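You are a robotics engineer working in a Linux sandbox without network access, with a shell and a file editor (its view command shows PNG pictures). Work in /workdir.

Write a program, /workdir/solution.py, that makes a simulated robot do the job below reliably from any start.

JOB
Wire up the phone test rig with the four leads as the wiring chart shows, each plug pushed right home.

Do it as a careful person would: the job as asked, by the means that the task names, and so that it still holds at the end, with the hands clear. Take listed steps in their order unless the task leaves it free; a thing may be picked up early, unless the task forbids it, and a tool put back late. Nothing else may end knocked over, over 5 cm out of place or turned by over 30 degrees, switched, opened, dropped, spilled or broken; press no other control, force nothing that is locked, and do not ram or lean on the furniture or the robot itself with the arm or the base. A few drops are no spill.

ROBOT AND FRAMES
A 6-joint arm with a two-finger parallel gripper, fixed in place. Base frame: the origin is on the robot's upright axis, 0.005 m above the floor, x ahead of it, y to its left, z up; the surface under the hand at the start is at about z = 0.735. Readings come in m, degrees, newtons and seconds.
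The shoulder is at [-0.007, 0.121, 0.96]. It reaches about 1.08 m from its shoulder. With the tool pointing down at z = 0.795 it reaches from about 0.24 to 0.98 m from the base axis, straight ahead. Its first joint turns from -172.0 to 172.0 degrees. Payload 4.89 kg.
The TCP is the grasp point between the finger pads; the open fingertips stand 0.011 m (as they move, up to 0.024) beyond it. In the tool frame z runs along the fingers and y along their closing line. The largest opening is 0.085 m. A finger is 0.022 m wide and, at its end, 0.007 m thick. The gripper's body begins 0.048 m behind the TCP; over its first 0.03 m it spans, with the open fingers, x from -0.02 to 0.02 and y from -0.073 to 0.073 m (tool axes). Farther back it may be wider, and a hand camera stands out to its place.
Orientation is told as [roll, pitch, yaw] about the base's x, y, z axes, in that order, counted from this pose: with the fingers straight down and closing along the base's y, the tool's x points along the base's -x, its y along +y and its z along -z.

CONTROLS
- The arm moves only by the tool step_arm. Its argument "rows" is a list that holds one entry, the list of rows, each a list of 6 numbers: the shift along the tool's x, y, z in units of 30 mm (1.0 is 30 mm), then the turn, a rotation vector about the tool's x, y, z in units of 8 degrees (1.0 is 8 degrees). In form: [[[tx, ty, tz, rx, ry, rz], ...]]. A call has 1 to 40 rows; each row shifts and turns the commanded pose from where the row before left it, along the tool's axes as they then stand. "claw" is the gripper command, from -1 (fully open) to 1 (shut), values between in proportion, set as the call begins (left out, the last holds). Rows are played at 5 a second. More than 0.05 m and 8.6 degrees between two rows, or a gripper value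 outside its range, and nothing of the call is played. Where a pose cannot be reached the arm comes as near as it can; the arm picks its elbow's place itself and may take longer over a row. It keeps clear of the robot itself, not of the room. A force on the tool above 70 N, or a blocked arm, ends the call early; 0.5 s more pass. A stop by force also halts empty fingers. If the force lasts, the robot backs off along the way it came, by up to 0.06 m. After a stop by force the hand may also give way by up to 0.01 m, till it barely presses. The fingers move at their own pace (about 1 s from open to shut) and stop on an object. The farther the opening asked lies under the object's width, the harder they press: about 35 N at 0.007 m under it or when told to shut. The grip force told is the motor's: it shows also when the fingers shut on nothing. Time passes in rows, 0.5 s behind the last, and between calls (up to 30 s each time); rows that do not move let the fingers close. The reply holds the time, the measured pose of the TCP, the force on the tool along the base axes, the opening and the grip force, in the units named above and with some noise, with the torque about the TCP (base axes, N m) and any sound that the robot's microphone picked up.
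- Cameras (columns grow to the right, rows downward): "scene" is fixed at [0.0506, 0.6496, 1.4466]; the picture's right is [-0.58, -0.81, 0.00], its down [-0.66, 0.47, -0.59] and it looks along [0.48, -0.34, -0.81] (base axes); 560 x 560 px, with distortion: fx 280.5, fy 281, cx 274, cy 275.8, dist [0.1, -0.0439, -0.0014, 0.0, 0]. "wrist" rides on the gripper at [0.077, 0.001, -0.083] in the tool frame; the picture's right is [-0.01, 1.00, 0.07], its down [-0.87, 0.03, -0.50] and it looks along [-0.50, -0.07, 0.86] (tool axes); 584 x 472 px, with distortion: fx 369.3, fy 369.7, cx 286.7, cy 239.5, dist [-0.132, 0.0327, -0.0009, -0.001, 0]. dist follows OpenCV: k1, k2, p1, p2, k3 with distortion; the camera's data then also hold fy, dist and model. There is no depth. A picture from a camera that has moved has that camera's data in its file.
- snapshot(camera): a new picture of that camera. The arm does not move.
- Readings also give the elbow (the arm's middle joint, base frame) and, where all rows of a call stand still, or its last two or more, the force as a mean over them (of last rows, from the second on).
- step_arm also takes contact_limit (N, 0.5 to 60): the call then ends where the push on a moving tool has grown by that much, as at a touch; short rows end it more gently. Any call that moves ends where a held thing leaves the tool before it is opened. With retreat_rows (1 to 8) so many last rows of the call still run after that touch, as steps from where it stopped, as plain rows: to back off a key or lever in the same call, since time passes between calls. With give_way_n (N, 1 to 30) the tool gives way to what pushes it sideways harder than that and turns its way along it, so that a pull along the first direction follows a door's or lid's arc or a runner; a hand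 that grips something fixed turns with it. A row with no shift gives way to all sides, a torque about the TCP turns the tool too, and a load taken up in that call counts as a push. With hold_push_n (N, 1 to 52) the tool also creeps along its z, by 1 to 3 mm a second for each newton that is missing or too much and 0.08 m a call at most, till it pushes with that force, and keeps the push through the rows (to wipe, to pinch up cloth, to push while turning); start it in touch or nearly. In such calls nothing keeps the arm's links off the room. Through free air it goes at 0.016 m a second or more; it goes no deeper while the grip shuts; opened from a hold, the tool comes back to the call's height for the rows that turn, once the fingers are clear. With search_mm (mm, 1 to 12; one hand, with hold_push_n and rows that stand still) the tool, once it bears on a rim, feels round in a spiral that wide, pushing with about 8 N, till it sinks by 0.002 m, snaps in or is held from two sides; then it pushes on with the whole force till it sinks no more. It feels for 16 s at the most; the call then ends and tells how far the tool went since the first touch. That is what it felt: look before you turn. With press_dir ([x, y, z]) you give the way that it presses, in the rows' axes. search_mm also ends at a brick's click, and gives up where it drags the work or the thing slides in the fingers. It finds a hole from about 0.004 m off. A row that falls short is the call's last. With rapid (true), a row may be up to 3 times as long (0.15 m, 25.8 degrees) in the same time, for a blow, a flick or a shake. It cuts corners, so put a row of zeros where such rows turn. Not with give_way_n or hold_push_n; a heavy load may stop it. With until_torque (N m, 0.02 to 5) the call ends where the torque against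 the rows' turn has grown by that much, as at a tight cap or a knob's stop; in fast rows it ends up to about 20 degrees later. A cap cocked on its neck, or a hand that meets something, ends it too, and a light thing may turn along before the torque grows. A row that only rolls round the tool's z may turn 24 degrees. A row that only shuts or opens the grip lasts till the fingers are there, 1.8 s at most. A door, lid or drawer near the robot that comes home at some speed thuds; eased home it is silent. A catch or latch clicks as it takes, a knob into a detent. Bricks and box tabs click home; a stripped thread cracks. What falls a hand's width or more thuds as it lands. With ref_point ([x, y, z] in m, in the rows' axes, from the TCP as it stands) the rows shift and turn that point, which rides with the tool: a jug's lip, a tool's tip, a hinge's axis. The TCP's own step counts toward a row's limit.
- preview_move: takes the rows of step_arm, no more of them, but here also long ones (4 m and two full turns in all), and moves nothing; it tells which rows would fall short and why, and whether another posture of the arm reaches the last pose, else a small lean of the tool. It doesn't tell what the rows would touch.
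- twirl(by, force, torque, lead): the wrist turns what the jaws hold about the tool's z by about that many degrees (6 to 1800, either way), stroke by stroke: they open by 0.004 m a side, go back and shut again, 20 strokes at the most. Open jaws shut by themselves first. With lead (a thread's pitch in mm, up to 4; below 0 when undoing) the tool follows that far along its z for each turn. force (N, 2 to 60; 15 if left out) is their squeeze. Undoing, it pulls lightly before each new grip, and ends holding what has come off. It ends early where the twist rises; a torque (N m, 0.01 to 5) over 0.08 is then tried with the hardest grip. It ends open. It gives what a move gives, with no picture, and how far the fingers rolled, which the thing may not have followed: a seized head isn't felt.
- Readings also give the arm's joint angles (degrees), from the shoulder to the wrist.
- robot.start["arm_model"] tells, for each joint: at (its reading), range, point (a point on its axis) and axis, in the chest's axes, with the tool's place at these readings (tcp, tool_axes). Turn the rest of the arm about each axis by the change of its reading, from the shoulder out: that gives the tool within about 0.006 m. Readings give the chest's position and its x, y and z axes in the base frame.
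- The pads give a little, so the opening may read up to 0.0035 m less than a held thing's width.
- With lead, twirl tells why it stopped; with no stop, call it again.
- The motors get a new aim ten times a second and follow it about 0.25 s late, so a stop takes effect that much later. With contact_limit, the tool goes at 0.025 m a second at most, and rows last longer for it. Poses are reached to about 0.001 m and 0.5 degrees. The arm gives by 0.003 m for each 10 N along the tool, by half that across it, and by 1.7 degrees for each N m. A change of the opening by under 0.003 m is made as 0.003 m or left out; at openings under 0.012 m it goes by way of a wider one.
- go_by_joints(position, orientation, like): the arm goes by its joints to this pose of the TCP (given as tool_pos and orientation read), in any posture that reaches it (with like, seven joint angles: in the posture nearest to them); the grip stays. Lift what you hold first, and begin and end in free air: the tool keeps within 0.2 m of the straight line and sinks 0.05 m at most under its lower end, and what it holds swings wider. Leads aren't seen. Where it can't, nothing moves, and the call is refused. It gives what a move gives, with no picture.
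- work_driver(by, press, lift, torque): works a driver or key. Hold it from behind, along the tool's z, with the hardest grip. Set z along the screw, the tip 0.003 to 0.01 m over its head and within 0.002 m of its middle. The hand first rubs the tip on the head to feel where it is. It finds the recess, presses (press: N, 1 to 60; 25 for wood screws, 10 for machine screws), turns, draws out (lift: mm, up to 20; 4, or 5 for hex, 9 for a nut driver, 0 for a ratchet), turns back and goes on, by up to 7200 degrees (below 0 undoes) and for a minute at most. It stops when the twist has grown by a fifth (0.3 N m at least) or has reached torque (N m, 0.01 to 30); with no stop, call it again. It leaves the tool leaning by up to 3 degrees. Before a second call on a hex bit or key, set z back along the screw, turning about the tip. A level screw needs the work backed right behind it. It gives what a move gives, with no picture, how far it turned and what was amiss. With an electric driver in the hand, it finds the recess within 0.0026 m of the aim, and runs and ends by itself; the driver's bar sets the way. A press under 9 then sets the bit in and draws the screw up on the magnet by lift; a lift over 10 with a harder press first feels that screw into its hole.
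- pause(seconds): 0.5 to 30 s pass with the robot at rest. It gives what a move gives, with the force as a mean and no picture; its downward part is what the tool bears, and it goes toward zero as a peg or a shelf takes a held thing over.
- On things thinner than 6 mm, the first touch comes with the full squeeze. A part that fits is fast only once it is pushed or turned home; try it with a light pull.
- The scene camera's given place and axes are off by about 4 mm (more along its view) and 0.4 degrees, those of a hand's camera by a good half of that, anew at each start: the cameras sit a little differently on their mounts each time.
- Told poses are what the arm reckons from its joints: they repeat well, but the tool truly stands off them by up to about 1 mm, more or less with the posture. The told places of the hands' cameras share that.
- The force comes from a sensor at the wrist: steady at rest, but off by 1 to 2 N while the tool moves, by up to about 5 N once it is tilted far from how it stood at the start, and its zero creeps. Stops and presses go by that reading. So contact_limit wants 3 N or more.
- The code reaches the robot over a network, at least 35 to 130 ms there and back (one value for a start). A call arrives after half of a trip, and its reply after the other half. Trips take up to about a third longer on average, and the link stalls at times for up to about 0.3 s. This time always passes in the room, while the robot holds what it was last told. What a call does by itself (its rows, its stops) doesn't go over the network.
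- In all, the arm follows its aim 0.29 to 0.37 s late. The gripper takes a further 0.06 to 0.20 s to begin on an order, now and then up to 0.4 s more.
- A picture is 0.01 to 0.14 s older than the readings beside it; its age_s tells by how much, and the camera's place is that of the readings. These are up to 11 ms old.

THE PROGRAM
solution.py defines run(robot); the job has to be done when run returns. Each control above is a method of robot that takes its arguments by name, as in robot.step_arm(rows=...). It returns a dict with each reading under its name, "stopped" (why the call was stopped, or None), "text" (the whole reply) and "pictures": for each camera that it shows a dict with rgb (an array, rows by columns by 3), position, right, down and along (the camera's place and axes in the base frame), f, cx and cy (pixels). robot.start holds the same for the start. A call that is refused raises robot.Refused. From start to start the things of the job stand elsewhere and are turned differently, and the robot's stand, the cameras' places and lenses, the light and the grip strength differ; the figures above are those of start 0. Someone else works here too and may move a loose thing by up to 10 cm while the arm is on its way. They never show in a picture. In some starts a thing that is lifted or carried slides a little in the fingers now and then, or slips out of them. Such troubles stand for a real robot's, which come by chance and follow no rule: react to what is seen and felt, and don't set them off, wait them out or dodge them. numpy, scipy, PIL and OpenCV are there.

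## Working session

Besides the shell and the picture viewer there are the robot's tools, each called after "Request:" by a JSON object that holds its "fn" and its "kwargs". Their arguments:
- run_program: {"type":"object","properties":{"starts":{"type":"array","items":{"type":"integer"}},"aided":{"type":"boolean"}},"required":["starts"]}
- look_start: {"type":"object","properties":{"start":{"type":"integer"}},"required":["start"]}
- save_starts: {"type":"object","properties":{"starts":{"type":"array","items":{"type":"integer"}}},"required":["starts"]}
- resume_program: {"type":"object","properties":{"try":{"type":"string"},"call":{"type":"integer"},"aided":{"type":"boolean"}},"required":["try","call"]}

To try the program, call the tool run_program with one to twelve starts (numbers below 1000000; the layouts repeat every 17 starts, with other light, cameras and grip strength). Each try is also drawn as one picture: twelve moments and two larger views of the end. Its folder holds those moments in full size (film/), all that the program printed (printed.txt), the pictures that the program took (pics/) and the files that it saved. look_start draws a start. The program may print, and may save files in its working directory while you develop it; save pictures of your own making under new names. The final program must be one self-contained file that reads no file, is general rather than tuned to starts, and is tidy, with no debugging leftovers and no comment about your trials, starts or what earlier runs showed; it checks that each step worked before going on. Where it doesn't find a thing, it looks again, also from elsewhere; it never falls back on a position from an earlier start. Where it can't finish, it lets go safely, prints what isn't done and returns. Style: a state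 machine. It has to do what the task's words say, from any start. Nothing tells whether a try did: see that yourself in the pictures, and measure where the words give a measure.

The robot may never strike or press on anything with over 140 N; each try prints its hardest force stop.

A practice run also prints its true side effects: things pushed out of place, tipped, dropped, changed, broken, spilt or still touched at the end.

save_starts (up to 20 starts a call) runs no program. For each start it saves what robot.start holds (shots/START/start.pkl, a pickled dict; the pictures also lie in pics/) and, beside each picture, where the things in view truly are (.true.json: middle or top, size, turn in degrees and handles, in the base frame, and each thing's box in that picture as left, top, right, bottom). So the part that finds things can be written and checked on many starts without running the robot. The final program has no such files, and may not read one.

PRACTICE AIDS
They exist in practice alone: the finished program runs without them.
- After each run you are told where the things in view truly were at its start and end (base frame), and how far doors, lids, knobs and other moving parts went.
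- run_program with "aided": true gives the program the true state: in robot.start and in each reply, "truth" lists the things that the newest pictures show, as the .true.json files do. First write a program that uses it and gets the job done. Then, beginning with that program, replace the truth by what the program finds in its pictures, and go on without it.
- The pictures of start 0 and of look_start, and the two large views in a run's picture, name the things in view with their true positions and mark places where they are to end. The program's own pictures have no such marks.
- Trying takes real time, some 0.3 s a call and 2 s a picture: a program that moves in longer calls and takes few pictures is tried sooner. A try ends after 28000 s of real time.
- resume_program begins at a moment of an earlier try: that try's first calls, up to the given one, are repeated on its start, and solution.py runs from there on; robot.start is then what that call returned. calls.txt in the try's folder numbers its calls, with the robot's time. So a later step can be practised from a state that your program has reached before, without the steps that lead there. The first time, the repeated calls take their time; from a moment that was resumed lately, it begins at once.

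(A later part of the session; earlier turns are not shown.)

```bash
cd /workdir && cat src/b_rig.py src/c_sockets.py
```

```text
# ---------------------------------------------------------------- the rig

SOCKET_HEIGHT = 0.040
RIG_BOXES = [((-0.040, 0, 0), (0.040, 0.110, 0.108)),      # supply
             ((0.049, 0, 0), (0.167, 0.080, 0.084)),       # hub
             ((0.175, 0, 0), (0.264, 0.080, 0.108)),       # meter
             ((0.272, 0, 0), (0.371, 0.165, 0.052)),       # phone on its stand
             ((0.381, 0, 0), (0.456, 0.080, 0.130))]       # speaker
RIG_FEET = [(((u0 + u1) / 2 - 0.014, v1, 0), ((u0 + u1) / 2 + 0.014, v1 + 0.026, 0.004))
            for (u0, _, _), (u1, v1, _) in RIG_BOXES]
RIG_MIDDLE = np.array([0.21, 0.04, 0.05])

BEIGE, CHARCOAL, BLUE, GREY = (215, 210, 190), (58, 58, 62), (45, 110, 190), (105, 105, 108)
CRIMSON, BLACK, PAPER, DISPLAY = (185, 45, 75), (25, 25, 28), (215, 215, 215), (130, 150, 115)
TABLE_GREY = (175, 175, 178)


def patch(colour, low, high, counts, normal, shade=1.0):
    """Sample points of a flat patch: place, normal and colour in each row."""
    lines = [a + (b - a) * (np.arange(n) + 0.5) / n for a, b, n in zip(low, high, counts)]
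    places = np.stack(np.meshgrid(*lines), -1).reshape(-1, 3)
    return np.c_[places, np.tile([*normal, *(shade * np.array(colour))], (len(places), 1))]


def rig_looks():
    def top(colour, u0, u1, v0, v1, height, columns, rows):
        return patch(colour, (u0, v0, height), (u1, v1, height), (columns, rows, 1), UP)

    def front(colour, u0, u1, w0, w1, columns, rows):
        return patch(colour, (u0, 0, w0), (u1, 0, w1), (columns, 1, rows), (0, -1, 0), 0.72)

    return np.vstack([
        top(BEIGE, -0.04, 0.04, 0.03, 0.11, 0.108, 6, 6), top(BEIGE, -0.04, 0.04, 0, 0.01, 0.108, 6, 1),
        top(CHARCOAL, 0.049, 0.167, 0.03, 0.08, 0.084, 9, 4), top(PAPER, 0.078, 0.138, 0.008, 0.028, 0.084, 4, 2),
        top(BLUE, 0.175, 0.264, 0.03, 0.08, 0.108, 8, 5), top(PAPER, 0.187, 0.253, 0.008, 0.028, 0.108, 4, 2),
        top(BLACK, 0.29, 0.353, 0.008, 0.10, 0.047, 4, 5), top(CRIMSON, 0.354, 0.36, 0, 0.10, 0.047, 1, 6),
        top(GREY, 0.381, 0.456, 0.03, 0.08, 0.130, 5, 3), top(PAPER, 0.386, 0.451, 0.008, 0.028, 0.130, 4, 1),
        front(BEIGE, -0.04, 0.04, 0, 0.055, 6, 4), front(DISPLAY, -0.033, 0.033, 0.06, 0.082, 4, 1),
        front(CHARCOAL, 0.049, 0.167, 0.022, 0.06, 9, 2), front(CHARCOAL, 0.049, 0.167, 0, 0.01, 9, 1),
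        front(BLUE, 0.175, 0.264, 0, 0.056, 7, 4), front(DISPLAY, 0.187, 0.253, 0.06, 0.082, 5, 2),
        front(CHARCOAL, 0.272, 0.371, 0, 0.03, 7, 2), front(CRIMSON, 0.283, 0.315, 0.033, 0.047, 4, 1),
        front(CRIMSON, 0.33, 0.345, 0.033, 0.047, 2, 1), front(GREY, 0.381, 0.456, 0, 0.05, 5, 3),
        top(TABLE_GREY, -0.04, 0.456, -0.02, -0.005, 0, 26, 1)])


class Likeness:
    """Scores how well a coloured model, set down somewhere, matches the pictures."""

    WEIGHTS = np.array([1.0, 1.6, 1.3])

    def __init__(self, looks, views):
        self.places, self.normals = looks[:, :3], looks[:, 3:6]
        self.wanted = tones(looks[:, 6:]) * self.WEIGHTS
        self.views = views
        self.images = [tones(blur(view.rgb, 1.0)) * self.WEIGHTS.astype(np.float32) for view in views]

    def scores(self, origins, heading, size=1.0):
        """One correlation for each picture and origin, lowered where little is in sight."""
        axes = turn(heading)
        points = np.asarray(origins)[:, None] + size * self.places @ axes.T
        result = []
        for view, image in zip(self.views, self.images):
            pixels = view.project(points)
            sight = view.frame.origin - points
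            facing = (sight * (self.normals @ axes.T)).sum(-1) / np.linalg.norm(sight, axis=-1)
            facing = np.clip(4 * facing, 0, 1)
            weight = (facing * sample(view.clear, pixels))[..., None] + 1e-6
            seen, wanted = (values - (values * weight).sum(1, keepdims=True) / weight.sum(1, keepdims=True)
                            for values in (sample(image, pixels), self.wanted))
            spread = np.sqrt((weight * seen ** 2).sum((1, 2)) * (weight * wanted ** 2).sum((1, 2))) + 1e-6
            share = weight.sum((1, 2)) / (facing.sum(1) + 1)
            result.append((weight * seen * wanted).sum((1, 2)) / spread * np.sqrt(share))
        return np.array(result)

    def search(self, anchor, spots, headings):
        """The best frame with the model's anchor on one of the spots, and its score."""
        found = []
        for heading in headings:
            origins = spots - turn(heading) @ anchor
            scores = self.scores(origins, heading).max(0)
            found.append((scores.max(), [*origins[scores.argmax()], heading]))
        found.sort(key=lambda entry: -entry[0])
        return max((self.refine(Frame(guess[:3], turn(guess[3]))) for _, guess in found[:3]),
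                   key=lambda entry: entry[1])

    def refine(self, frame):
        def cost(x):
            scores = np.maximum(self.scores([x[:3]], x[3]), 0)
            return -(scores ** 4).sum() + 10 * (x[2] - frame.origin[2]) ** 2

        start = np.r_[frame.origin, frame.heading]
        simplex = np.vstack([start, start + np.diag([0.012, 0.012, 0.008, 4.0])])
        x = optimize.minimize(cost, start, method="Nelder-Mead",
                              options={"initial_simplex": simplex, "maxfev": 160}).x
        return Frame(x[:3], turn(x[3])), float(self.scores([x[:3]], x[3]).max())


def blue_spots(views, height, spacing=0.016):
    """Places at the given height that look blue in some picture."""
    spots = []
    for view in views:
        colours = tones(blur(view.rgb, 1.0))
        blue = (colours[..., 2] - np.median(colours[..., 2]) < -0.45) & (view.clear > 0)
        rows, columns = np.nonzero(blue)
        if len(rows):
            pixels = np.c_[columns, rows]
            spots.append(view.at_height(pixels, height)[view.rays(pixels)[:, 2] < -0.1])
    if not spots:
        return np.zeros((0, 3))
    cells = np.unique(np.rint(np.vstack(spots)[:, :2] / spacing), axis=0)
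    return np.c_[cells * spacing, np.full(len(cells), height)]


def find_rig(views):
    """The rig's frame in the base frame, found from its colours, and the match's score."""
    meter_top = np.array([0.22, 0.055, 0.108])
    spots = blue_spots(views, ROUGH_TABLE_Z + meter_top[2])
    reach = np.linalg.norm(spots[:, :2], axis=1)
    spots = spots[(reach > 0.35) & (reach < 1.1)]
    if not len(spots):
        return None, 0.0
    return Likeness(rig_looks(), views).search(meter_top, spots, range(-180, 180, 6))


# ---------------------------------------------------------------- plugs and sockets

Kind = namedtuple("Kind", "name round width thickness pin_length pin_width pin_thickness")
BARREL = Kind("barrel", True, 0.012, 0.012, 0.010, 0.0055, 0.0055)
WIDE = Kind("wide", False, 0.018, 0.011, 0.009, 0.012, 0.0045)
SLIM = Kind("slim", False, 0.014, 0.009, 0.0065, 0.0083, 0.0026)
JACK = Kind("jack", True, 0.010, 0.010, 0.014, 0.0035, 0.0035)
BODY_HALF = 0.013          # a plug's frame lies in the middle of its body, x towards the pin
SLEEVE_LENGTH = 0.010

Socket = namedtuple("Socket", "name u kind face_brightness")
SOCKETS = {socket.name: socket for socket in (
    Socket("SUPPLY OUT", 0.0, BARREL, 1.0), Socket("HUB IN", 0.069, BARREL, 0.1),
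    Socket("HUB SLOW", 0.107, WIDE, 0.1), Socket("HUB FAST", 0.145, WIDE, 0.1),
    Socket("METER IN", 0.197, SLIM, 0.55), Socket("METER OUT", 0.241, WIDE, 0.55),
    Socket("PHONE CHARGE", 0.322, SLIM, 0.55), Socket("PHONE EAR", 0.349, JACK, 0.55),
    Socket("SPEAKER AUX", 0.418, JACK, 0.55))}


def peak_of(scores):
    """The row and column of a score map's top, between the cells, and its height."""
    row, column = np.unravel_index(np.argmax(scores[1:-1, 1:-1]), np.subtract(scores.shape, 2))
    near = scores[row:row + 3, column:column + 3]
    shifts = [np.clip((a - c) / min(2 * (a - 2 * b + c), -1e-9), -1, 1) for a, b, c in (near[:, 1], near[1])]
    return row + 1 + shifts[0], column + 1 + shifts[1], near[1, 1]


def spot_socket(view, socket, expected, search):
    """The pixel of a socket's middle (a dark hole in a bright rim), or None."""
    cell = 0.00025
    half = np.array([socket.kind.pin_width, socket.kind.pin_thickness]) / 2 + 0.0007

    def grid(extent):
        counts = np.ceil(extent / cell).astype(int)
        return np.stack(np.meshgrid(*(np.arange(-n, n + 1) * cell for n in counts)), -1)

    flat = grid(half + 0.0022)
    beyond = np.linalg.norm(flat, axis=-1) - half[0] if socket.kind.round else (np.abs(flat) - half).max(-1)
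    template = blur(np.interp(beyond, [-cell / 2, cell / 2, 0.0007, 0.0009], [0, 1, 1, socket.face_brightness]), 1.3)
    offsets = grid(half + 0.0022 + search)
    pixels = view.project(expected + offsets @ np.array([[1.0, 0, 0], [0, 0, 1.0]]))
    scores = cv2.matchTemplate(sample(view.rgb.mean(-1), pixels), template, cv2.TM_CCOEFF_NORMED)
    row, column, score = peak_of(scores)
    shift = (np.array([column, row]) - (np.array(scores.shape[::-1]) - 1) / 2) * cell
    place = expected + [shift[0], 0, shift[1]]
    in_sight = sample(view.clear, view.project(place + box_corners((-half[0], 0, -half[1]), (half[0], 0, half[1]))))
    return view.project(place) if score > 0.72 and in_sight.min() > 0.9 else None


def finger_line(view):
    """A point midway between the half-open fingers (in the tool frame), and the camera's ray to it."""
    middle = np.array([-FINGER_HALF_WIDTH, 0, 0.012])
    steps = np.arange(-0.006, 0.006, 0.0001)
    along = np.linspace(-0.004, 0.004, 9)[:, None, None] * UP
    edges = []
    for side in (-1, 1):
        across = side * (view.opening / 2 + steps)
        light = sample(view.rgb.mean(-1), view.project(view.tool.out(middle + along + np.outer(across, [0, 1, 0]))))
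        edges.append(across[ndimage.gaussian_filter1d(light.mean(0), 4, order=1, mode="nearest").argmin()])
    ray = view.frame.into(view.tool.out(middle + [0, np.mean(edges), 0]))
    return middle, ray / ray[2]


def small_move(numbers):
    return Frame(numbers[:3], Rotation.from_rotvec(numbers[3:6], degrees=True).as_matrix())


def fit_sockets(views, finger_view):
    """Fits the rig's frame, the camera's mounting error and each socket's place to the views.

    Returns those three (the sockets only where seen twice), or None if they don't agree.
    """
    names = list(SOCKETS)
    nominal = np.array([[SOCKETS[name].u, 0, SOCKET_HEIGHT] for name in names])
    sights = [(view, index, spot_socket(view, SOCKETS[name], nominal[index], 0.011))
              for view in views for index, name in enumerate(names)
              if abs(view.frame.origin[0] - nominal[index, 0]) < 0.16]
    sights = [(view, index, view.rays(pixel) @ view.frame.axes) for view, index, pixel in sights if pixel is not None]
    if len({index for _, index, _ in sights}) < 5:
        return None
    spread = np.r_[0.02, 0.02, 0.0002, 0.1, 0.1, 5.0, [0.002] * 3, [0.25] * 3, [0.002, 0.0005, 0.0005] * len(names)]

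    def unpack(x):
        x = x * spread
        return small_move(x[:6]), small_move(x[6:12]), nominal + x[12:].reshape(-1, 3)

    def misses(x):
        rig, mount_error, places = unpack(x)
        local = np.array([(view.frame @ mount_error).into(rig.out(places[index])) for view, index, _ in sights])
        return local[:, :2] - np.array([ray[:2] for _, _, ray in sights]) * local[:, 2:]

    def residuals(x):
        local = (finger_view.frame @ unpack(x)[1]).into(finger_view.tool.out(middle))
        return np.r_[misses(x).ravel() / 0.00015, (local[0] - middle_ray[0] * local[2]) / 0.00005, x]

    middle, middle_ray = finger_line(finger_view)
    x = optimize.least_squares(residuals, np.zeros(len(spread)), loss="soft_l1", f_scale=3.0, max_nfev=25).x
    good = np.linalg.norm(misses(x), axis=1) < 0.001
    if good.mean() < 0.75:
        return None
    counts = np.bincount([index for (_, index, _), ok in zip(sights, good) if ok], minlength=len(names))
    rig, mount_error, places = unpack(x)
    return rig, mount_error, {name: places[index] for index, name in enumerate(names) if counts[index] >= 2}
```

```bash
cd /workdir && cat src/d_chart.py src/e_leads.py
```

```text
# ---------------------------------------------------------------- the chart

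CHART_WIDTH, CHART_DEPTH, CHART_HEIGHT = 0.42, 0.167, 0.262
CHART_ROWS = (0.65, 0.45, 0.25, 0.05)


def on_chart(across, up):
    """Points of the chart's face, given as shares of its width and height."""
    across, up = np.broadcast_arrays(across, up)
    return np.stack([(across - 0.5) * CHART_WIDTH, up * CHART_DEPTH, 0.003 + up * CHART_HEIGHT], -1)


def chart_looks():
    normal = np.array([0, -CHART_HEIGHT, CHART_DEPTH]) / np.hypot(CHART_HEIGHT, CHART_DEPTH)

    def field(colour, x0, x1, y0, y1, columns, rows):
        points = patch(colour, (x0, y0, 0), (x1, y1, 0), (columns, rows, 1), normal)
        points[:, :3] = on_chart(points[:, 0], points[:, 1])
        return points

    fields = [field(PAPER, x, x + 0.04, 0, 1, 1, 12) for x in (0, 0.96)]
    chain = (PAPER, CHARCOAL, BLUE, CRIMSON, GREY)
    for y, left, right in zip(CHART_ROWS, chain, chain[1:]):
        fields += [field(PAPER, 0.04, 0.96, y - 0.035, y, 12, 1), field(PAPER, 0.33, 0.67, y, y + 0.03, 7, 1)]
        for x, colour in ((0.04, left), (0.675, right)):
            fields += [field(colour, x, x + 0.04, y, y + 0.165, 1, 4),
                       field(colour, x + 0.245, x + 0.285, y, y + 0.165, 1, 4),
                       field(np.add(colour, 30), x + 0.04, x + 0.245, y - 0.02, y + 0.185, 3, 3)]
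    return np.vstack(fields)


class Chart(namedtuple("Chart", "frame size")):
    """The chart's frame, in the middle of its lower edge, and its size along that frame's axes."""

    def at(self, across, up):
        return self.frame.out(self.size * on_chart(across, up))

    def solid(self):
        face = on_chart([-0.02, 1.02, -0.02, 1.02], [-0.02, -0.02, 1.03, 1.03]) + [0, -0.006, 0.004]
        return self.frame.out(self.size * np.vstack([face, face * [1, 1.2, 0]]))


def find_chart(views):
    """The chart in the rig frame, or None."""
    blue_tile = on_chart(0.18, 0.33)
    spots = blue_spots(views, blue_tile[2], 0.02)
    spots = spots[(np.abs(spots[:, 0] - RIG_MIDDLE[0]) < 0.7) & (np.abs(spots[:, 1] - 0.15) < 0.45)]
    if not len(spots):
        return None
    likeness = Likeness(chart_looks(), views)
    rough, _ = likeness.search(blue_tile, spots, range(-70, 71, 7))

    def scores(x):
        return np.maximum(likeness.scores([[x[0], x[1], 0]], x[2], x[3:]), 0)

    x = np.r_[rough.origin[:2], rough.heading, 1.0, 1.0, 1.0]
    for _ in range(2):
        simplex = np.vstack([x, x + np.diag([0.015, 0.015, 4.0, 0.05, 0.05, 0.05])])
        x = optimize.minimize(lambda x: np.var(x[3:]) - (scores(x) ** 4).sum(), x, method="Nelder-Mead",
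                              options={"initial_simplex": simplex, "maxfev": 250}).x
    return Chart(Frame([x[0], x[1], 0], turn(x[2])), x[3:]) if scores(x).max() > 0.68 else None


def read_off(views, points):
    """The colours at the points, from the first view that shows them all, or None."""
    for view in views:
        boxes = [box_corners(*box) for box in RIG_BOXES] if points[..., 1].min() > 0.01 else []
        pixels = view.project(points)
        if sample(view.clear & ~view.silhouette(boxes), pixels).min() > 0.99:
            return sample(view.rgb, pixels)
    return None


def line_colour(views, chart, row):
    """The colour of the lead that is drawn in a row of the chart, or None if it is hidden."""
    rgb = read_off(views, chart.at(np.linspace(0.42, 0.58, 9)[:, None], row + np.linspace(0.015, 0.08, 14)))
    if rgb is None:
        return None
    colours = tones(np.median(rgb, axis=0))
    light, red, yellow = (colours - colours[colours[:, 0].argmax()]).T
    if (red + yellow).max() > 0.5:
        return "orange"
    if red.min() < -0.25:
        return "green"
    return "black" if light.min() < -0.7 else "white"


def hub_port(chart_views, chart, socket_views):
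    """The hub's wide socket whose label is the word that the chart gives, or None if that isn't clear."""
    tile = read_off(chart_views, chart.at(np.arange(0.06, 0.305, 0.002),
                                          CHART_ROWS[1] + np.arange(0.1, -0.01, -0.003)[:, None]))
    matches = {}
    for name in ("HUB SLOW", "HUB FAST"):
        u, w = np.meshgrid(SOCKETS[name].u + np.linspace(-0.018, 0.018, 140), np.linspace(0.0255, 0.0135, 48))
        label = read_off(socket_views[::-1], np.stack([u, 0 * u, w], -1))
        if tile is None or label is None:
            return None
        words = [cv2.resize(label.mean(-1), (width, height), interpolation=cv2.INTER_AREA)
                 for width in range(70, 101, 2) for height in (23, 26)]
        matches[name] = max(cv2.matchTemplate(tile.mean(-1), word, cv2.TM_CCOEFF_NORMED).max() for word in words)
    worse, better = sorted(matches, key=matches.get)
    return better if matches[better] > matches[worse] + 0.1 else None


def read_wiring(chart_views, chart, socket_views):
    """The chart's rows as a lead's colour and its two sockets, or None."""
    colours = [line_colour(chart_views, chart, row) for row in CHART_ROWS]
    port = hub_port(chart_views, chart, socket_views)
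    if port is None or None in colours or len(set(colours)) < len(colours):
        return None
    ends = [("SUPPLY OUT", "HUB IN"), (port, "METER IN"), ("METER OUT", "PHONE CHARGE"), ("PHONE EAR", "SPEAKER AUX")]
    return list(zip(colours, ends))


# ---------------------------------------------------------------- leads in the pictures

WORK_AREA = ((-0.36, -0.26), (0.72, 0.40))
CABLE_RADIUS = 0.002
LEAD_LENGTH = 0.37         # from the middle of one plug to that of the other
TRACE_STEP = 0.005
MAP_CELL = 0.0015
EDGE_CHANNELS = {"black": (-1 / 3, -1 / 3, -1 / 3), "white": (1 / 3, 1 / 3, 1 / 3),
                 "orange": (0.5, 0.0, -0.5), "green": (-1.0, 1.0, 0.0)}


def ramp(values, low, high):
    return np.clip((values - low) / (high - low), 0, 1)


class Sight:
    """A view of the table, with how much each pixel looks like each of the leads."""

    def __init__(self, view, solids):
        self.view = view
        self.open = view.clear & ~view.silhouette(solids, 3)
        scale = view.lens[0, 0] / view.frame.origin[2]
        colours = tones(blur(view.rgb, max(0.6, 0.0004 * scale)))
        table = tones(self.background(0.07 * scale))
        light, red, yellow = np.moveaxis(colours - table, -1, 0)
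        side = int(0.032 * scale) | 1
        square = np.ones((side, side), np.uint8)
        lighter = np.minimum(light, cv2.morphologyEx(colours[..., 0], cv2.MORPH_TOPHAT, square))
        darker = np.minimum(-light, cv2.morphologyEx(colours[..., 0], cv2.MORPH_BLACKHAT, square))
        floor = grow(table[..., 0] < np.percentile(table[..., 0][self.open], 70) - 0.65, int(0.008 * scale))
        grey = ramp(np.hypot(red, yellow), 0.32, 0.2) * ~floor
        self.likeness = {"black": ramp(darker, 0.28, 0.55) * grey,
                         "white": ramp(lighter, 0.08, 0.22) * grey,
                         "orange": ramp(yellow + red, 0.25, 0.65),
                         "green": ramp(-red, 0.12, 0.36)}

    def background(self, window):
        """The table's colour without the leads: a wide median over the open pixels."""
        rgb, weight = self.view.rgb[2::4, 2::4].astype(np.float32), self.open[2::4, 2::4].astype(np.float32)
        nearby = blur(rgb * weight[..., None], window / 16) / (blur(weight, window / 16)[..., None] + 1e-6)
        filled = np.where(weight[..., None] > 0, rgb, nearby).astype(np.uint8)
        return cv2.resize(cv2.medianBlur(filled, int(window / 4) | 1), self.open.shape[::-1])

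    def weigh(self, points):
        """The points' pixels, and how well this view shows each: near and from above is best."""
        pixels = self.view.project(points)
        offsets = self.view.frame.origin - points
        density = offsets[..., 2] / np.linalg.norm(offsets, axis=-1) ** 3
        return pixels, (sample(self.open, pixels) > 0.99) * (density > 1.5) * density ** 2


def likeness_at(sights, colour, points):
    """How much the points look like the lead in the sights that show them, and whether any does."""
    total, weights = 0.0, 0.0
    for sight in sights:
        pixels, weight = sight.weigh(points)
        total = total + weight * sample(sight.likeness[colour], pixels)
        weights = weights + weight
    return total / (weights + 1e-9), weights > 0


def table_map(sights, colour):
    """A grid of places at a lying plug's height, and how much each looks like the lead."""
    (u0, v0), (u1, v1) = WORK_AREA
    grid = np.stack(np.meshgrid(np.arange(u0, u1, MAP_CELL), np.arange(v0, v1, MAP_CELL), [0.006]), -1)[:, :, 0]
    return grid, likeness_at(sights, colour, grid)[0]


def plug_pattern(kind):
    """Points around a plug that lies flat, and weights: above zero where the lead's colour belongs."""
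    def strip(weight, xs, ys, height):
        points = np.array([[x, side * y, height] for x in xs for y in ys for side in (-1, 1)])
        return np.c_[points, np.full(len(points), weight / len(points))]

    half, level = kind.width / 2, kind.thickness * (0.5 if kind.round else 0.8)
    along = np.linspace(-0.0115, 0.0115, 7)
    pattern = np.vstack([
        strip(0.45, along, [0.001, half - 0.0025], level), strip(0.25, along, [half - 0.0012], level),
        strip(0.3, [-0.016, -0.019, -0.022, -0.026, -0.03], [0.0006], kind.thickness / 2),
        strip(-0.4, along, [half + 0.0018], level),
        strip(-0.2, [-0.018, -0.021], [0.0055], level),
        strip(-0.15, [0.0165], [kind.pin_width / 2 + 0.0015], level),
        strip(-0.25, BODY_HALF + kind.pin_length + np.array([0.002, 0.005]), [0.0008], kind.thickness / 2)])
    return pattern[:, :3] - kind.thickness / 2 * UP, pattern[:, 3]


def plug_guesses(grid, likeness, kind, count):
    """Rough frames of the places on a table map that look most like such a plug."""
    thick = blur(likeness, 2.2) > 0.55
    spots, cells = grid[thick], np.argwhere(thick)[:, None, ::-1]
    places, weights = plug_pattern(kind)
    headings = np.arange(0, 360, 7.5)
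    scores = np.array([sample(likeness, cells + (places @ turn(heading).T)[:, :2] / MAP_CELL) @ weights
                       for heading in headings]).T
    guesses = []
    while len(guesses) < count and scores.max(initial=0) > 0.4:
        spot, way = np.unravel_index(scores.argmax(), scores.shape)
        guesses.append(Frame(spots[spot], turn(headings[way])))
        near = np.abs(guesses[-1].into(spots)[:, :2]) < (0.014, 0.008)
        scores[np.ix_(near.all(1), np.abs(wrap(headings - headings[way])) < 50)] = 0
    return guesses


def ring(x, radius, count=24):
    angles = np.linspace(0, 2 * np.pi, count, endpoint=False)
    return np.c_[np.full(count, x), radius * np.cos(angles), radius * np.sin(angles)]


@functools.lru_cache(None)
def plug_shapes(kind):
    """The body, with its rounded edges, and the sleeve as convex sets of points."""
    rounding = 0.0004 if kind.round else 0.0012
    sweep = np.radians([0, 22.5, 45, 67.5, 90])
    ends = [(side * (BODY_HALF - rounding * (1 - np.sin(a))), rounding * np.cos(a)) for a in sweep for side in (-1, 1)]
    if kind.round:
        body = np.vstack([ring(x, kind.width / 2 - rounding + radius) for x, radius in ends])
    else:
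        core = np.array([0, kind.width / 2 - rounding, kind.thickness / 2 - rounding])
        body = np.vstack([ring(x, radius + 1e-6) for x, radius in ends])
        body = body + np.sign(body) * core
    return body, np.vstack([ring(-BODY_HALF, 0.0034), ring(-BODY_HALF - SLEEVE_LENGTH, 0.0024)])


def outline(view, frame, shape, count):
    """Evenly spaced points of a convex shape's outline in a view, their normals, and the outline itself."""
    pixels = view.project(frame.out(shape)).astype(np.float32)
    order = cv2.convexHull(pixels, returnPoints=False).ravel()
    loop = np.r_[order, order[0]]
    sides = np.diff(pixels[loop], axis=0)
    lengths = np.linalg.norm(sides, axis=1) + 1e-9
    marks = (np.arange(count) + 0.5) / count * lengths.sum()
    index = np.searchsorted(np.cumsum(lengths), marks)
    share = (1 - (np.cumsum(lengths)[index] - marks) / lengths[index])[:, None]
    normals = sides[index, ::-1] * [1, -1] / lengths[index, None]
    return shape[loop[index]] * (1 - share) + shape[loop[index + 1]] * share, normals, pixels[order]


def plug_outline(view, frame, kind):
    """Points of the plug's outline against the background (in the plug's frame), and their normals."""
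    def outside(points, hull):
        return np.array([cv2.pointPolygonTest(hull, pixel.tolist(), True) < -1.0
                         for pixel in view.project(frame.out(points))])

    body, sleeve = plug_shapes(kind)
    cable = np.vstack([ring(-BODY_HALF - 0.005, CABLE_RADIUS), ring(-0.04, CABLE_RADIUS + 0.0005)])
    body_points, body_normals, body_hull = outline(view, frame, body, 56)
    sleeve_points, sleeve_normals, sleeve_hull = outline(view, frame, sleeve, 14)
    cable_hull = outline(view, frame, cable, 1)[2]
    keep = np.r_[outside(body_points, sleeve_hull), outside(sleeve_points, body_hull)]
    points = np.vstack([body_points, sleeve_points])
    keep &= outside(points, cable_hull)
    return points[keep], np.vstack([body_normals, sleeve_normals])[keep]


def find_edges(view, colour, pixels, normals, reach):
    """How far along each normal the lead's colour ends (in pixels), and how clear that edge is."""
    steps = np.arange(-np.ceil(reach) - 1.5, np.ceil(reach) + 1.6, 0.5)
    beside = np.array([-1.0, 0.0, 1.0])[:, None, None, None] * (normals[:, ::-1] * [1, -1])[:, None]
    profiles = sample(view.rgb, pixels[:, None] + steps[:, None] * normals[:, None] + beside).mean(0)
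    falls = -ndimage.gaussian_filter1d(profiles @ EDGE_CHANNELS[colour], 1.4, order=1, mode="nearest")
    best = 1 + np.argmax((falls * np.exp(-0.5 * (steps / reach) ** 2))[:, 1:-1], axis=1)
    before, peak, after = (falls[np.arange(len(best)), best + k] for k in (-1, 0, 1))
    between = np.clip((before - after) / np.minimum(2 * (before - 2 * peak + after), -1e-6), -1, 1)
    return steps[best] + 0.5 * between, ramp(peak, 0.8, max(2.5, 0.5 * np.percentile(peak, 75)))


def fit_plug(views, masks, colour, kind, guess, spread, start=np.zeros(6)):
    """Fits the plug's outline to the edges in the views (where their masks allow).

    The spread tells how far the guess may be off: along, then about, the plug's axes.
    The search begins `start` such spreads from the guess.
    Returns the frame and the share of the outline that lies on an edge.
    """
    x, agreement = np.r_[start, np.zeros(2 * len(views))], 0.0
    view_error = 0.0005 * (len(views) > 1)
    for reach in (0.003, 0.002, 0.0012, 0.0008, 0.0008):
        frame = guess @ small_move(x[:6] * spread)
        nudged = [guess @ small_move((x[:6] + 0.05 * e) * spread) for e in np.eye(6)]
        rows, misses, weights = [], [], []
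        for index, (view, mask) in enumerate(zip(views, masks)):
            depth = view.frame.into(frame.origin)[2]
            if depth < 0.05 or not sample(np.ones(mask.shape), view.project(frame.origin)):
                continue
            scale, shift = view.lens[0, 0] / depth, slice(6 + 2 * index, 8 + 2 * index)
            points, normals = plug_outline(view, frame, kind)
            pixels = view.project(frame.out(points))
            shown = sample(mask, pixels) > 0.99
            if shown.sum() < 8:
                continue
            points, normals, pixels = points[shown], normals[shown], pixels[shown]
            offsets, clarity = find_edges(view, colour, pixels + x[shift] * view_error * scale, normals,
                                          max(reach * scale, 1.5))
            slopes = np.zeros((len(points), len(x)))
            slopes[:, :6] = ((np.array([view.project(f.out(points)) for f in nudged]) - pixels) * normals).sum(-1).T / 0.05
            slopes[:, shift] = normals * view_error * scale
            noise = 0.4 + 0.0001 * scale
            rows.append(slopes / noise)
            misses.append(offsets / noise)
            weights.append(clarity)
        if not rows:
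            return guess, 0.0
        rows, misses, clarity = np.vstack(rows), np.concatenate(misses), np.concatenate(weights)
        step = np.zeros(len(x))
        for softness in (reach / 0.0006, reach / 0.0008, 1.0):
            weight = 0.3 * clarity / (1 + ((misses - rows @ step) / softness) ** 2)
            step = np.linalg.solve(rows.T @ (weight[:, None] * rows) + np.eye(len(x)), rows.T @ (weight * misses) - x)
        x = x + step
        agreement = float(np.mean(clarity * np.exp(-0.5 * (misses - rows @ step) ** 2)))
    return guess @ small_move(x[:6] * spread), agreement


LYING_SPREAD = np.array([0.004, 0.004, 0.001, 4.0, 2.5, 12.0])
TILTED_SPREAD = np.array([0.004, 0.004, 0.004, 20.0, 12.0, 12.0])


class Plug(namedtuple("Plug", "colour kind frame score")):
    """A plug as it was seen; the score tells how clearly."""

    @property
    def lies_flat(self):
        upright = self.kind.round or abs(self.frame.axes[2, 2]) > 0.93
        return upright and abs(self.frame.pitch) < 10 and self.frame.origin[2] < self.kind.thickness / 2 + 0.004


def refit(sights, plug):
    """The plug as it fits these sights; one that lay nearly flat is taken to lie so still."""
    colour, kind, guess, _ = plug
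    spread = (LYING_SPREAD if plug.lies_flat else TILTED_SPREAD) * [1, 1, 1, 0.01 if kind.round else 1, 1, 1]
    if plug.lies_flat:
        guess = Frame([*guess.origin[:2], kind.thickness / 2], turn(guess.heading))
    frame, agreement = fit_plug([sight.view for sight in sights], [sight.open for sight in sights],
                                colour, kind, guess, spread)
    if plug.lies_flat:
        places, weights = plug_pattern(kind)
        score = (agreement + likeness_at(sights, colour, frame.out(places))[0] @ weights) / 2
    else:
        axis = frame.out(np.linspace([-0.026, 0, 0], [0.01, 0, 0], 13))
        score = 0.9 * agreement * np.sqrt(likeness_at(sights, colour, axis)[0].mean())
    return Plug(colour, kind, frame, score)


def tilted_plugs(sights, colour, kinds):
    """Fits of plugs that stand on their narrow side or are propped up by their cable."""
    fits = []
    for sight in sights:
        for guess in plug_guesses(*table_map([sight], colour), BARREL, 2):
            others = sorted(sights, key=lambda other: other.weigh(guess.origin)[1])[-3:]
            ray = sight.view.frame.origin - guess.origin
            starts = [Plug(colour, kind, Frame(guess.origin + rise * ray / ray[2], turn(guess.heading, pitch, roll)), 0)
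                      for rise, pitch in ((0.003, 0), (0.006, -15), (0.011, -32), (0.016, -50), (0.014, 0))
                      for kind in kinds for roll in ((0,) if kind.round else (0, 60, 120))]
            best = max((refit(others, start) for start in starts), key=lambda fit: fit.score)
            fits.append(refit(others, best))
    return fits


def clearest(plugs, kinds):
    """Of overlapping fits the best, and no more of each kind than wanted."""
    wanted, chosen = list(kinds), []
    for plug in sorted(plugs, key=lambda plug: -plug.score):
        apart = all((np.abs(other.frame.into(plug.frame.origin)) > (0.02, 0.008, 0.008)).any() for other in chosen)
        if plug.score > 0.45 and apart and plug.kind in wanted:
            wanted.remove(plug.kind)
            chosen.append(plug)
    return chosen


def find_plugs(sights, colour, kinds, thorough=False, false_places=()):
    """The lead's plugs of the given kinds in these sights, but for unclear ones at places known to be bare."""
    def believed(fits):
        return [fit for fit in fits if fit.score > 0.7
                or all(np.linalg.norm(fit.frame.origin - place) > 0.03 for place in false_places)]

    grid, likeness = table_map(sights, colour)
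    plugs = clearest(believed(refit(sights, Plug(colour, kind, guess, 0.0)) for kind in set(kinds)
                              for guess in plug_guesses(grid, likeness, kind, 5)), kinds)
    if thorough and sum(plug.score > 0.62 for plug in plugs) < len(kinds):
        plugs = clearest(plugs + believed(tilted_plugs(sights[-5:], colour, set(kinds))), kinds)
    return plugs


def look_again(sights, plug):
    """The plug as closer sights show it, or None if it isn't there."""
    fits = [refit(sights, plug._replace(frame=plug.frame @ Frame([x, 0, 0], np.eye(3)))) for x in (0, -0.006, 0.006)]
    fits = [refit(sights, max(fits, key=lambda fit: fit.score))]
    if fits[0].score < 0.62:
        fits += [fit for fit in find_plugs(sights, plug.colour, [plug.kind], thorough=len(sights) > 1)
                 if np.linalg.norm(fit.frame.origin - plug.frame.origin) < 0.02]
    best = max(fits, key=lambda fit: fit.score)
    return best if best.score > 0.5 else None


def trace_cable(sights, plug, length):
    """Frames along the cable, from the plug's sleeve on, as far as it shows; x points to the plug."""
    place, heading = plug.frame.out([-BODY_HALF - SLEEVE_LENGTH, 0, 0]), plug.frame.heading
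    place[2] = 1.5 * CABLE_RADIUS
    bends = np.arange(-36, 37, 3)
    ahead = np.arange(1, 9)[:, None, None] * 0.002
    frames, unseen = [], 0
    while len(frames) * TRACE_STEP < length and unseen < 4:
        points = place - ahead * np.array([unit(heading + bend) for bend in bends])
        likeness = likeness_at(sights, plug.colour, points)[0]
        best = np.argmax(ndimage.gaussian_filter1d(likeness.mean(0), 1.5) - 0.003 * np.abs(bends))
        heading += bends[best]
        place = place - TRACE_STEP * unit(heading)
        frames.append(Frame(place, turn(heading)))
        unseen = unseen + 1 if likeness[1:4, best].mean() < 0.25 else 0
    return frames[:len(frames) - unseen]


def clutter_at(sights, points, colours=EDGE_CHANNELS):
    """How much the points look like any of the leads."""
    return np.max([likeness_at(sights, colour, points)[0] for colour in colours], axis=0)
```

```bash
cd /workdir && cat src/f_room.py src/g_hold.py
```

```text
# ---------------------------------------------------------------- room for the hand

CAMERA_SOLID = box_corners((0.03, -0.025, -0.125), (0.105, 0.025, -0.075))
COLLAR_SOLID = np.array([0.055 * unit(angle) + z * UP for angle in range(0, 360, 30) for z in (-0.081, -0.15)])
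WRIST_RADIUS = 0.06
CARRY_OPENING = 0.03


@functools.lru_cache(None)
def hand_points(millimetres):
    """Points all over the gripper and its camera, in the tool frame, at an opening."""
    solids = gripper_solids(millimetres / 1000) + [CAMERA_SOLID, COLLAR_SOLID]
    shares = np.array([(a, b, 8 - a - b) for a in range(9) for b in range(9 - a)]) / 8
    points = np.vstack([(shares @ solid[ConvexHull(solid).simplices]).reshape(-1, 3) for solid in solids])
    return np.vstack([*solids, points[np.unique(np.rint(points / 0.007), axis=0, return_index=True)[1]]])


class Room:
    """Knows the things that stand on the table, as convex solids, and takes the hand round them."""

    def __init__(self, arm):
        self.arm = arm
        self.solids, self.faces = {}, {}
        self.tried = []            # poses of past grasps: a thing that still lies there wasn't got
        for index, box in enumerate(RIG_BOXES + RIG_FEET):
            self.put(("rig", index), box_corners(*box))

    def put(self, name, solid):
        self.solids[name] = solid
        self.faces[name] = np.unique(ConvexHull(solid).equations.round(6), axis=0)

    def remove(self, name):
        self.solids.pop(name, None)
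        self.faces.pop(name, None)

    def distance(self, points):
        return np.min([(points @ faces[:, :3].T + faces[:, 3]).max(-1) for faces in self.faces.values()], axis=0)

    def clearance(self, pose, opening):
        hand = pose.tool().out(hand_points(round(1000 * opening)))
        return min(self.distance(hand).min(), self.distance(self.arm.posture(pose)[2][1:]).min() - WRIST_RADIUS)

    def is_clear(self, goals, opening):
        """Whether the way through the goals keeps off things, at least as well as its ends do."""
        poses = self.arm.way(*goals, step=0.015)
        margin = min(0.012, *(self.clearance(pose, opening) - 0.002 for pose in (self.arm.pose, poses[-1])))
        return all(self.clearance(pose, opening) > margin for pose in poses)

    def route(self, *goals, height=0.0, opening=None):
        """A clear way: up to at least the height, along above the goals, and down to the last."""
        opening = max(self.arm.gap, opening or 0)
        for level in (height, 0.07, 0.1, 0.13, 0.17, 0.22, 0.31):
            raised = [pose.at_height(max(pose.tip[2], level, height)) for pose in (self.arm.pose, *goals)]
            if self.is_clear([*raised, goals[-1]], opening):
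                break
        return [*raised, goals[-1]]

    def go(self, *goals, height=0.0, opening=None, step=0.03):
        self.arm.travel(*self.route(*goals, height=height, opening=opening), step=step, opening=opening)

    def sight(self, view):
        return Sight(view, self.solids.values())

    def viewpoint(self, frame, heading, tilt, distance):
        """The free pose, nearest to the one asked for, from which the camera sees a plug's place."""
        camera = self.arm.mount
        ray = camera.axes @ [0, -np.sin(np.radians(10)), np.cos(np.radians(10))]
        ends = frame.out([[-0.025, 0, 0], [0.02, 0, 0], [0, -0.015, 0], [0, 0.015, 0]])
        choices = [(abs(swing) / 60 + abs(more_tilt) / 20 + farther / 0.06, swing, more_tilt, farther)
                   for swing in range(-150, 181, 30) for more_tilt in (-15, 0, 15, 30)
                   for farther in (0, 0.04, 0.09, 0.15, 0.22)]
        for _, swing, more_tilt, farther in sorted(choices):
            pose = Pose(np.zeros(3), heading + swing, tilt + more_tilt - 20)
            pose = pose.shifted(frame.origin - pose.tool().out(camera.origin + (distance + farther) * ray))
            sight_lines = np.linspace(ends, np.tile(pose.tool().out(camera.origin), (len(ends), 1)), 40)[3:]
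            if (pose.tip[2] > 0.04 and self.arm.reaches(pose) and self.distance(sight_lines).min() > 0.002
                    and self.clearance(pose, CARRY_OPENING) > 0.012):
                return pose
        return None


# ---------------------------------------------------------------- where to take hold

GRIP_SETBACK = 0.003       # the fingertips hold a plug this far behind its middle
PLUG_LEANS, PINCH_LEANS = (14, 18, 11, 22, 26, 30), (0, 10, -10, 20, 30)
FINGER_THICKNESS = 0.007
LEAST_PLAY, MOST_PLAY = 0.0015, 0.006

Grasp = namedtuple("Grasp", "pose opening cost")
Pinch = namedtuple("Pinch", "grasp behind turned")


def strip_across(frame, offsets):
    """Points beside a frame, as far along it as a finger is wide: one row for each offset."""
    places = np.stack(np.meshgrid(np.arange(-0.011, 0.0111, 0.001), offsets, [0]), -1)[:, :, 0]
    return frame.origin + places @ turn(frame.heading).T


def side_room(sights, frame, half_width):
    """How much bare table lies left and right of a thing, where the fingers would come down."""
    offsets = np.arange(0.003, 0.022, 0.001)
    room = []
    for side in (1, -1):
        points = strip_across(frame, side * (half_width + offsets))
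        black_less_shadows = ndimage.minimum_filter(clutter_at(sights, points, ["black"]), 3)
        clutter = np.maximum(black_less_shadows, clutter_at(sights, points, ["white", "orange", "green"]))
        taken = ndimage.uniform_filter(clutter, 3).max(1) > 0.55
        room.append(offsets[taken.argmax()] if taken.any() else offsets[-1])
    return np.array(room)


def plan_grasp(room, sights, frame, width, leans):
    """The grasp across a thing whose length lies along the frame's x, or None if the hand can't get there."""
    spare = side_room(sights, frame, width / 2) - FINGER_THICKNESS
    crowding = np.interp(spare, [-0.001, 0.0, 0.003, 0.008], [15, 5, 1, 0]).sum()
    for left, right in (np.clip(spare / 2, LEAST_PLAY, MOST_PLAY), (LEAST_PLAY, LEAST_PLAY)):
        for rank, lean in enumerate(np.add(leans, frame.pitch)):
            middle, up = frame.out([0, (left - right) / 2, 0]), frame.axes[:, 2]
            height = 0.001 + FINGER_HALF_WIDTH * abs(np.sin(np.radians(lean)))
            pose, opening = Pose(middle + up * (height - middle[2]) / up[2], frame.heading, lean), width + left + right
            if all(room.arm.reaches(p) and room.clearance(p, opening) > 0.002 for p in (pose, pose.shifted(0.03 * UP))):
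                misses = sum(np.linalg.norm(old.tip - pose.tip) < 0.012 and abs(wrap(old.heading - pose.heading)) < 30
                             for old in room.tried)
                return Grasp(pose, opening, crowding + 0.2 * rank + 6 * misses)
    return None


def plug_axis(plug, behind):
    """A frame on the plug's axis, this far behind its middle, without the plug's roll."""
    return Frame(plug.frame.out([-behind, 0, 0]), turn(plug.frame.heading, 0 if plug.lies_flat else plug.frame.pitch))


def plug_grasp(room, sights, plug):
    """The grasp from which a loose plug can be pushed in, or None."""
    return plan_grasp(room, sights, plug_axis(plug, GRIP_SETBACK), plug.kind.width, PLUG_LEANS)


def plan_pinch(room, sights, plug):
    """Where else to take a plug or its cable: the grasp, how far behind the plug, and the hand's turn against it."""
    frames = trace_cable(sights, plug, 0.15)[1:]
    across = np.arange(-0.008, 0.0081, 0.001)
    breadths = [likeness_at(sights, plug.colour, strip_across(frame, across))[0].sum(0).max() for frame in frames]
    places = [(Frame(plug.frame.origin, turn(plug.frame.heading)), plug.kind.width, 0.0, 0.0)]
    places += [(frame, 2 * CABLE_RADIUS + 0.001, BODY_HALF + SLEEVE_LENGTH + (index + 2) * TRACE_STEP,
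                3 * max(breadth - min(np.percentile(breadths, 20), 6) - 1, 0))      # broad where two strands run together
               for index, (frame, breadth) in enumerate(zip(frames, breadths))]
    pinches = []
    for frame, width, behind, cost in places:
        for turned in (0, 180):
            grasp = plan_grasp(room, sights, frame @ Frame(np.zeros(3), turn(turned)), width, PINCH_LEANS)
            if grasp:
                pinches.append(Pinch(grasp._replace(cost=grasp.cost + cost + 20 * behind + turned / 180), behind, turned))
    return min(pinches, key=lambda pinch: pinch.grasp.cost, default=None)


def crowding_at(room, sights, spots, colours):
    """How near these leads and the fixed things come to each of the spots: 0 where a plug could lie free."""
    around = np.stack(np.meshgrid(*[np.arange(-0.05, 0.051, 0.003)] * 2, [0]), -1).reshape(-1, 3)
    nearness = ramp(np.linalg.norm(around, axis=1), 0.055, 0.0)
    points = np.asarray(spots)[:, None] + around
    return (((clutter_at(sights, points, colours) > 0.5) | (room.distance(points) < 0)) * nearness).max(1)


def laying_curve(end, side, width=0.09):
    """Poses that let a hanging lead down in a U, its free plug first, on one side of the held one."""
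    radius = width / 2
    leg = (LEAD_LENGTH - np.pi * radius) / 2
    poses = []
    for along in np.arange(LEAD_LENGTH - 0.055, 0, -0.0075):
        angle = np.clip((along - leg) / radius, 0, np.pi)
        back = min(along, leg) + radius * np.sin(angle) - max(along - leg - np.pi * radius, 0)
        rise = np.interp(along, [0, 0.05, 0.215, 0.315], [0.02, 0.03, 0.225, 0.31])
        poses.append(Pose(end.tip + [side * radius * (1 - np.cos(angle)), -back, rise],
                          90 + side * 130 * angle / np.pi, end.lean))
    return poses


# ---------------------------------------------------------------- a plug in the hand

HELD_SPREAD = np.array([0.002, 0.0005, 0.0012, 0.5, 5.0, 0.5])
SEATED_SPREAD = np.array([0.004, 0.001, 0.0005, 0.5, 1.5, 1.5])
FIRM_PUSH, HARD_PUSH = 17.0, 45.0
PROBES = np.array([(0, 0, 0), (0, 0, 0), (0, 0, -2), (0, 0, 2), (2, 0, 0), (-2, 0, 0), (0, 0, -4), (0, 0, 4)]) / 1000


def seat_frame(place, gap=0.0):
    """The frame of a plug whose body stands this far off the socket at that place."""
    return Frame(place - [0, BODY_HALF + gap, 0], turn(90))


class Hold:
    """A plug between the fingers. `hand` is the hand's pose in the plug's frame."""

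    def __init__(self, arm, plug):
        self.arm, self.colour, self.kind = arm, plug.colour, plug.kind
        self.hand = self.squared(Frame(plug.frame.origin, turn(plug.frame.heading, plug.frame.pitch)), arm.tool)
        self.snapped = False

    @staticmethod
    def squared(frame, tool):
        hand = Pose.of(frame.inverse() @ tool)
        return Pose(hand.tip * [1, 0, 1], 0.0, hand.lean)

    @property
    def is_firm(self):
        return abs(self.arm.gap - self.kind.width) < 0.0015

    def frame(self, tool):
        return tool @ self.hand.tool().inverse()

    def pose_at(self, place, depth):
        """The hand's pose with the pin this deep in the socket at that place."""
        return Pose(seat_frame(place, self.kind.pin_length - depth).out(self.hand.tip), 90.0, self.hand.lean)

    def depth(self, place):
        return self.frame(self.arm.tool).out([BODY_HALF + self.kind.pin_length, 0, 0])[1] - place[1]

    def backdrop_pose(self, place):
        """A pose near a socket where the plug stands out: a white one against the box, others against the table."""
        rise, gap = (0.035, 0.018) if self.colour == "white" else (0.01, 0.095)
        return self.pose_at(place + rise * UP, -gap)

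    def look(self, spread=HELD_SPREAD):
        """Sees whether the plug has slid or tilted between the fingers."""
        view = self.arm.look()
        between = ~view.silhouette([view.tool.out(solid) for solid in gripper_solids(self.kind.width - 0.002)])
        expected = self.frame(view.tool)
        fits = [fit_plug([view], [between], self.colour, self.kind, expected, spread, np.array([x, 0, x, 0, pitch, 0]))
                for x in (0, -1.2, 1.2) for pitch in (0, -2, 2)]
        ends = np.array([[-0.02, 0, 0], [0.02, 0, 0]])
        frame, agreement = max(fits, key=lambda fit: fit[1] - 15 * np.linalg.norm(fit[0].out(ends) - expected.out(ends)))
        if agreement > 0.45:
            self.hand = self.squared(frame, view.tool)
        return agreement

    def push(self, limit):
        """Pushes the plug on, following the socket's sideways guidance, till it bears; then eases off."""
        arm = self.arm
        arm.move(rest=3)
        start, free_force, aside = arm.pose, arm.force, np.zeros(3)
        for ahead in np.arange(0.003, self.kind.pin_length + 0.024, 0.0015):
            moved = arm.move(start.shifted(aside + [0, ahead, 0]), step=0.001, rest=2)
            force, gone = arm.force - free_force, Pose.of(arm.tool).tip[1] - start.tip[1]
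            self.snapped |= "snap" in str(arm.reply.get("heard"))
            if not moved or -force[1] > (FIRM_PUSH if self.snapped else limit) or gone > self.kind.pin_length + 0.008:
                break
            aside = np.clip(aside + 0.00015 * force * [1, 0, 1], -0.003, 0.003)
        arm.move(start.shifted(aside + [0, gone, 0]), step=0.002, rest=1)

    def is_caught(self):
        """Whether the pin is in a hole: it then resists being moved to either side."""
        middle, forces = self.arm.pose, []
        for side in (-1, 1, 0):
            self.arm.move(middle.shifted([side * 0.002, -0.0005 * abs(side), 0]), step=0.002, rest=3)
            forces.append(self.arm.force[0])
        return forces[0] - forces[1] > 5.0

    def insert(self, place):
        """Pushes the plug in, trying right around the place if it lands on the rim; False if it never enters."""
        arm = self.arm
        for probe in PROBES:
            arm.travel(self.pose_at(place, -0.018).at_height(arm.pose.tip[2]), self.pose_at(place, -0.012), step=0.01)
            for gap in (0.005, 0.003):
                arm.travel(self.pose_at(place + probe, -gap), step=0.004, rest=1)
            self.push(FIRM_PUSH)
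            if self.snapped:
                return True
            if self.is_caught():
                self.push(HARD_PUSH)
                return True
            depth = self.depth(place)
            arm.travel(arm.pose.shifted([0, -max(depth, 0) - 0.012, 0]), step=0.004)
            if not self.is_firm:
                break
            if abs(depth) < 0.007:
                self.hand = self.hand.shifted([depth, 0, 0])
            arm.travel(self.backdrop_pose(place), step=0.015)
            self.look(HELD_SPREAD * [0.2, 1, 2, 1, 1, 1])
        return False
```

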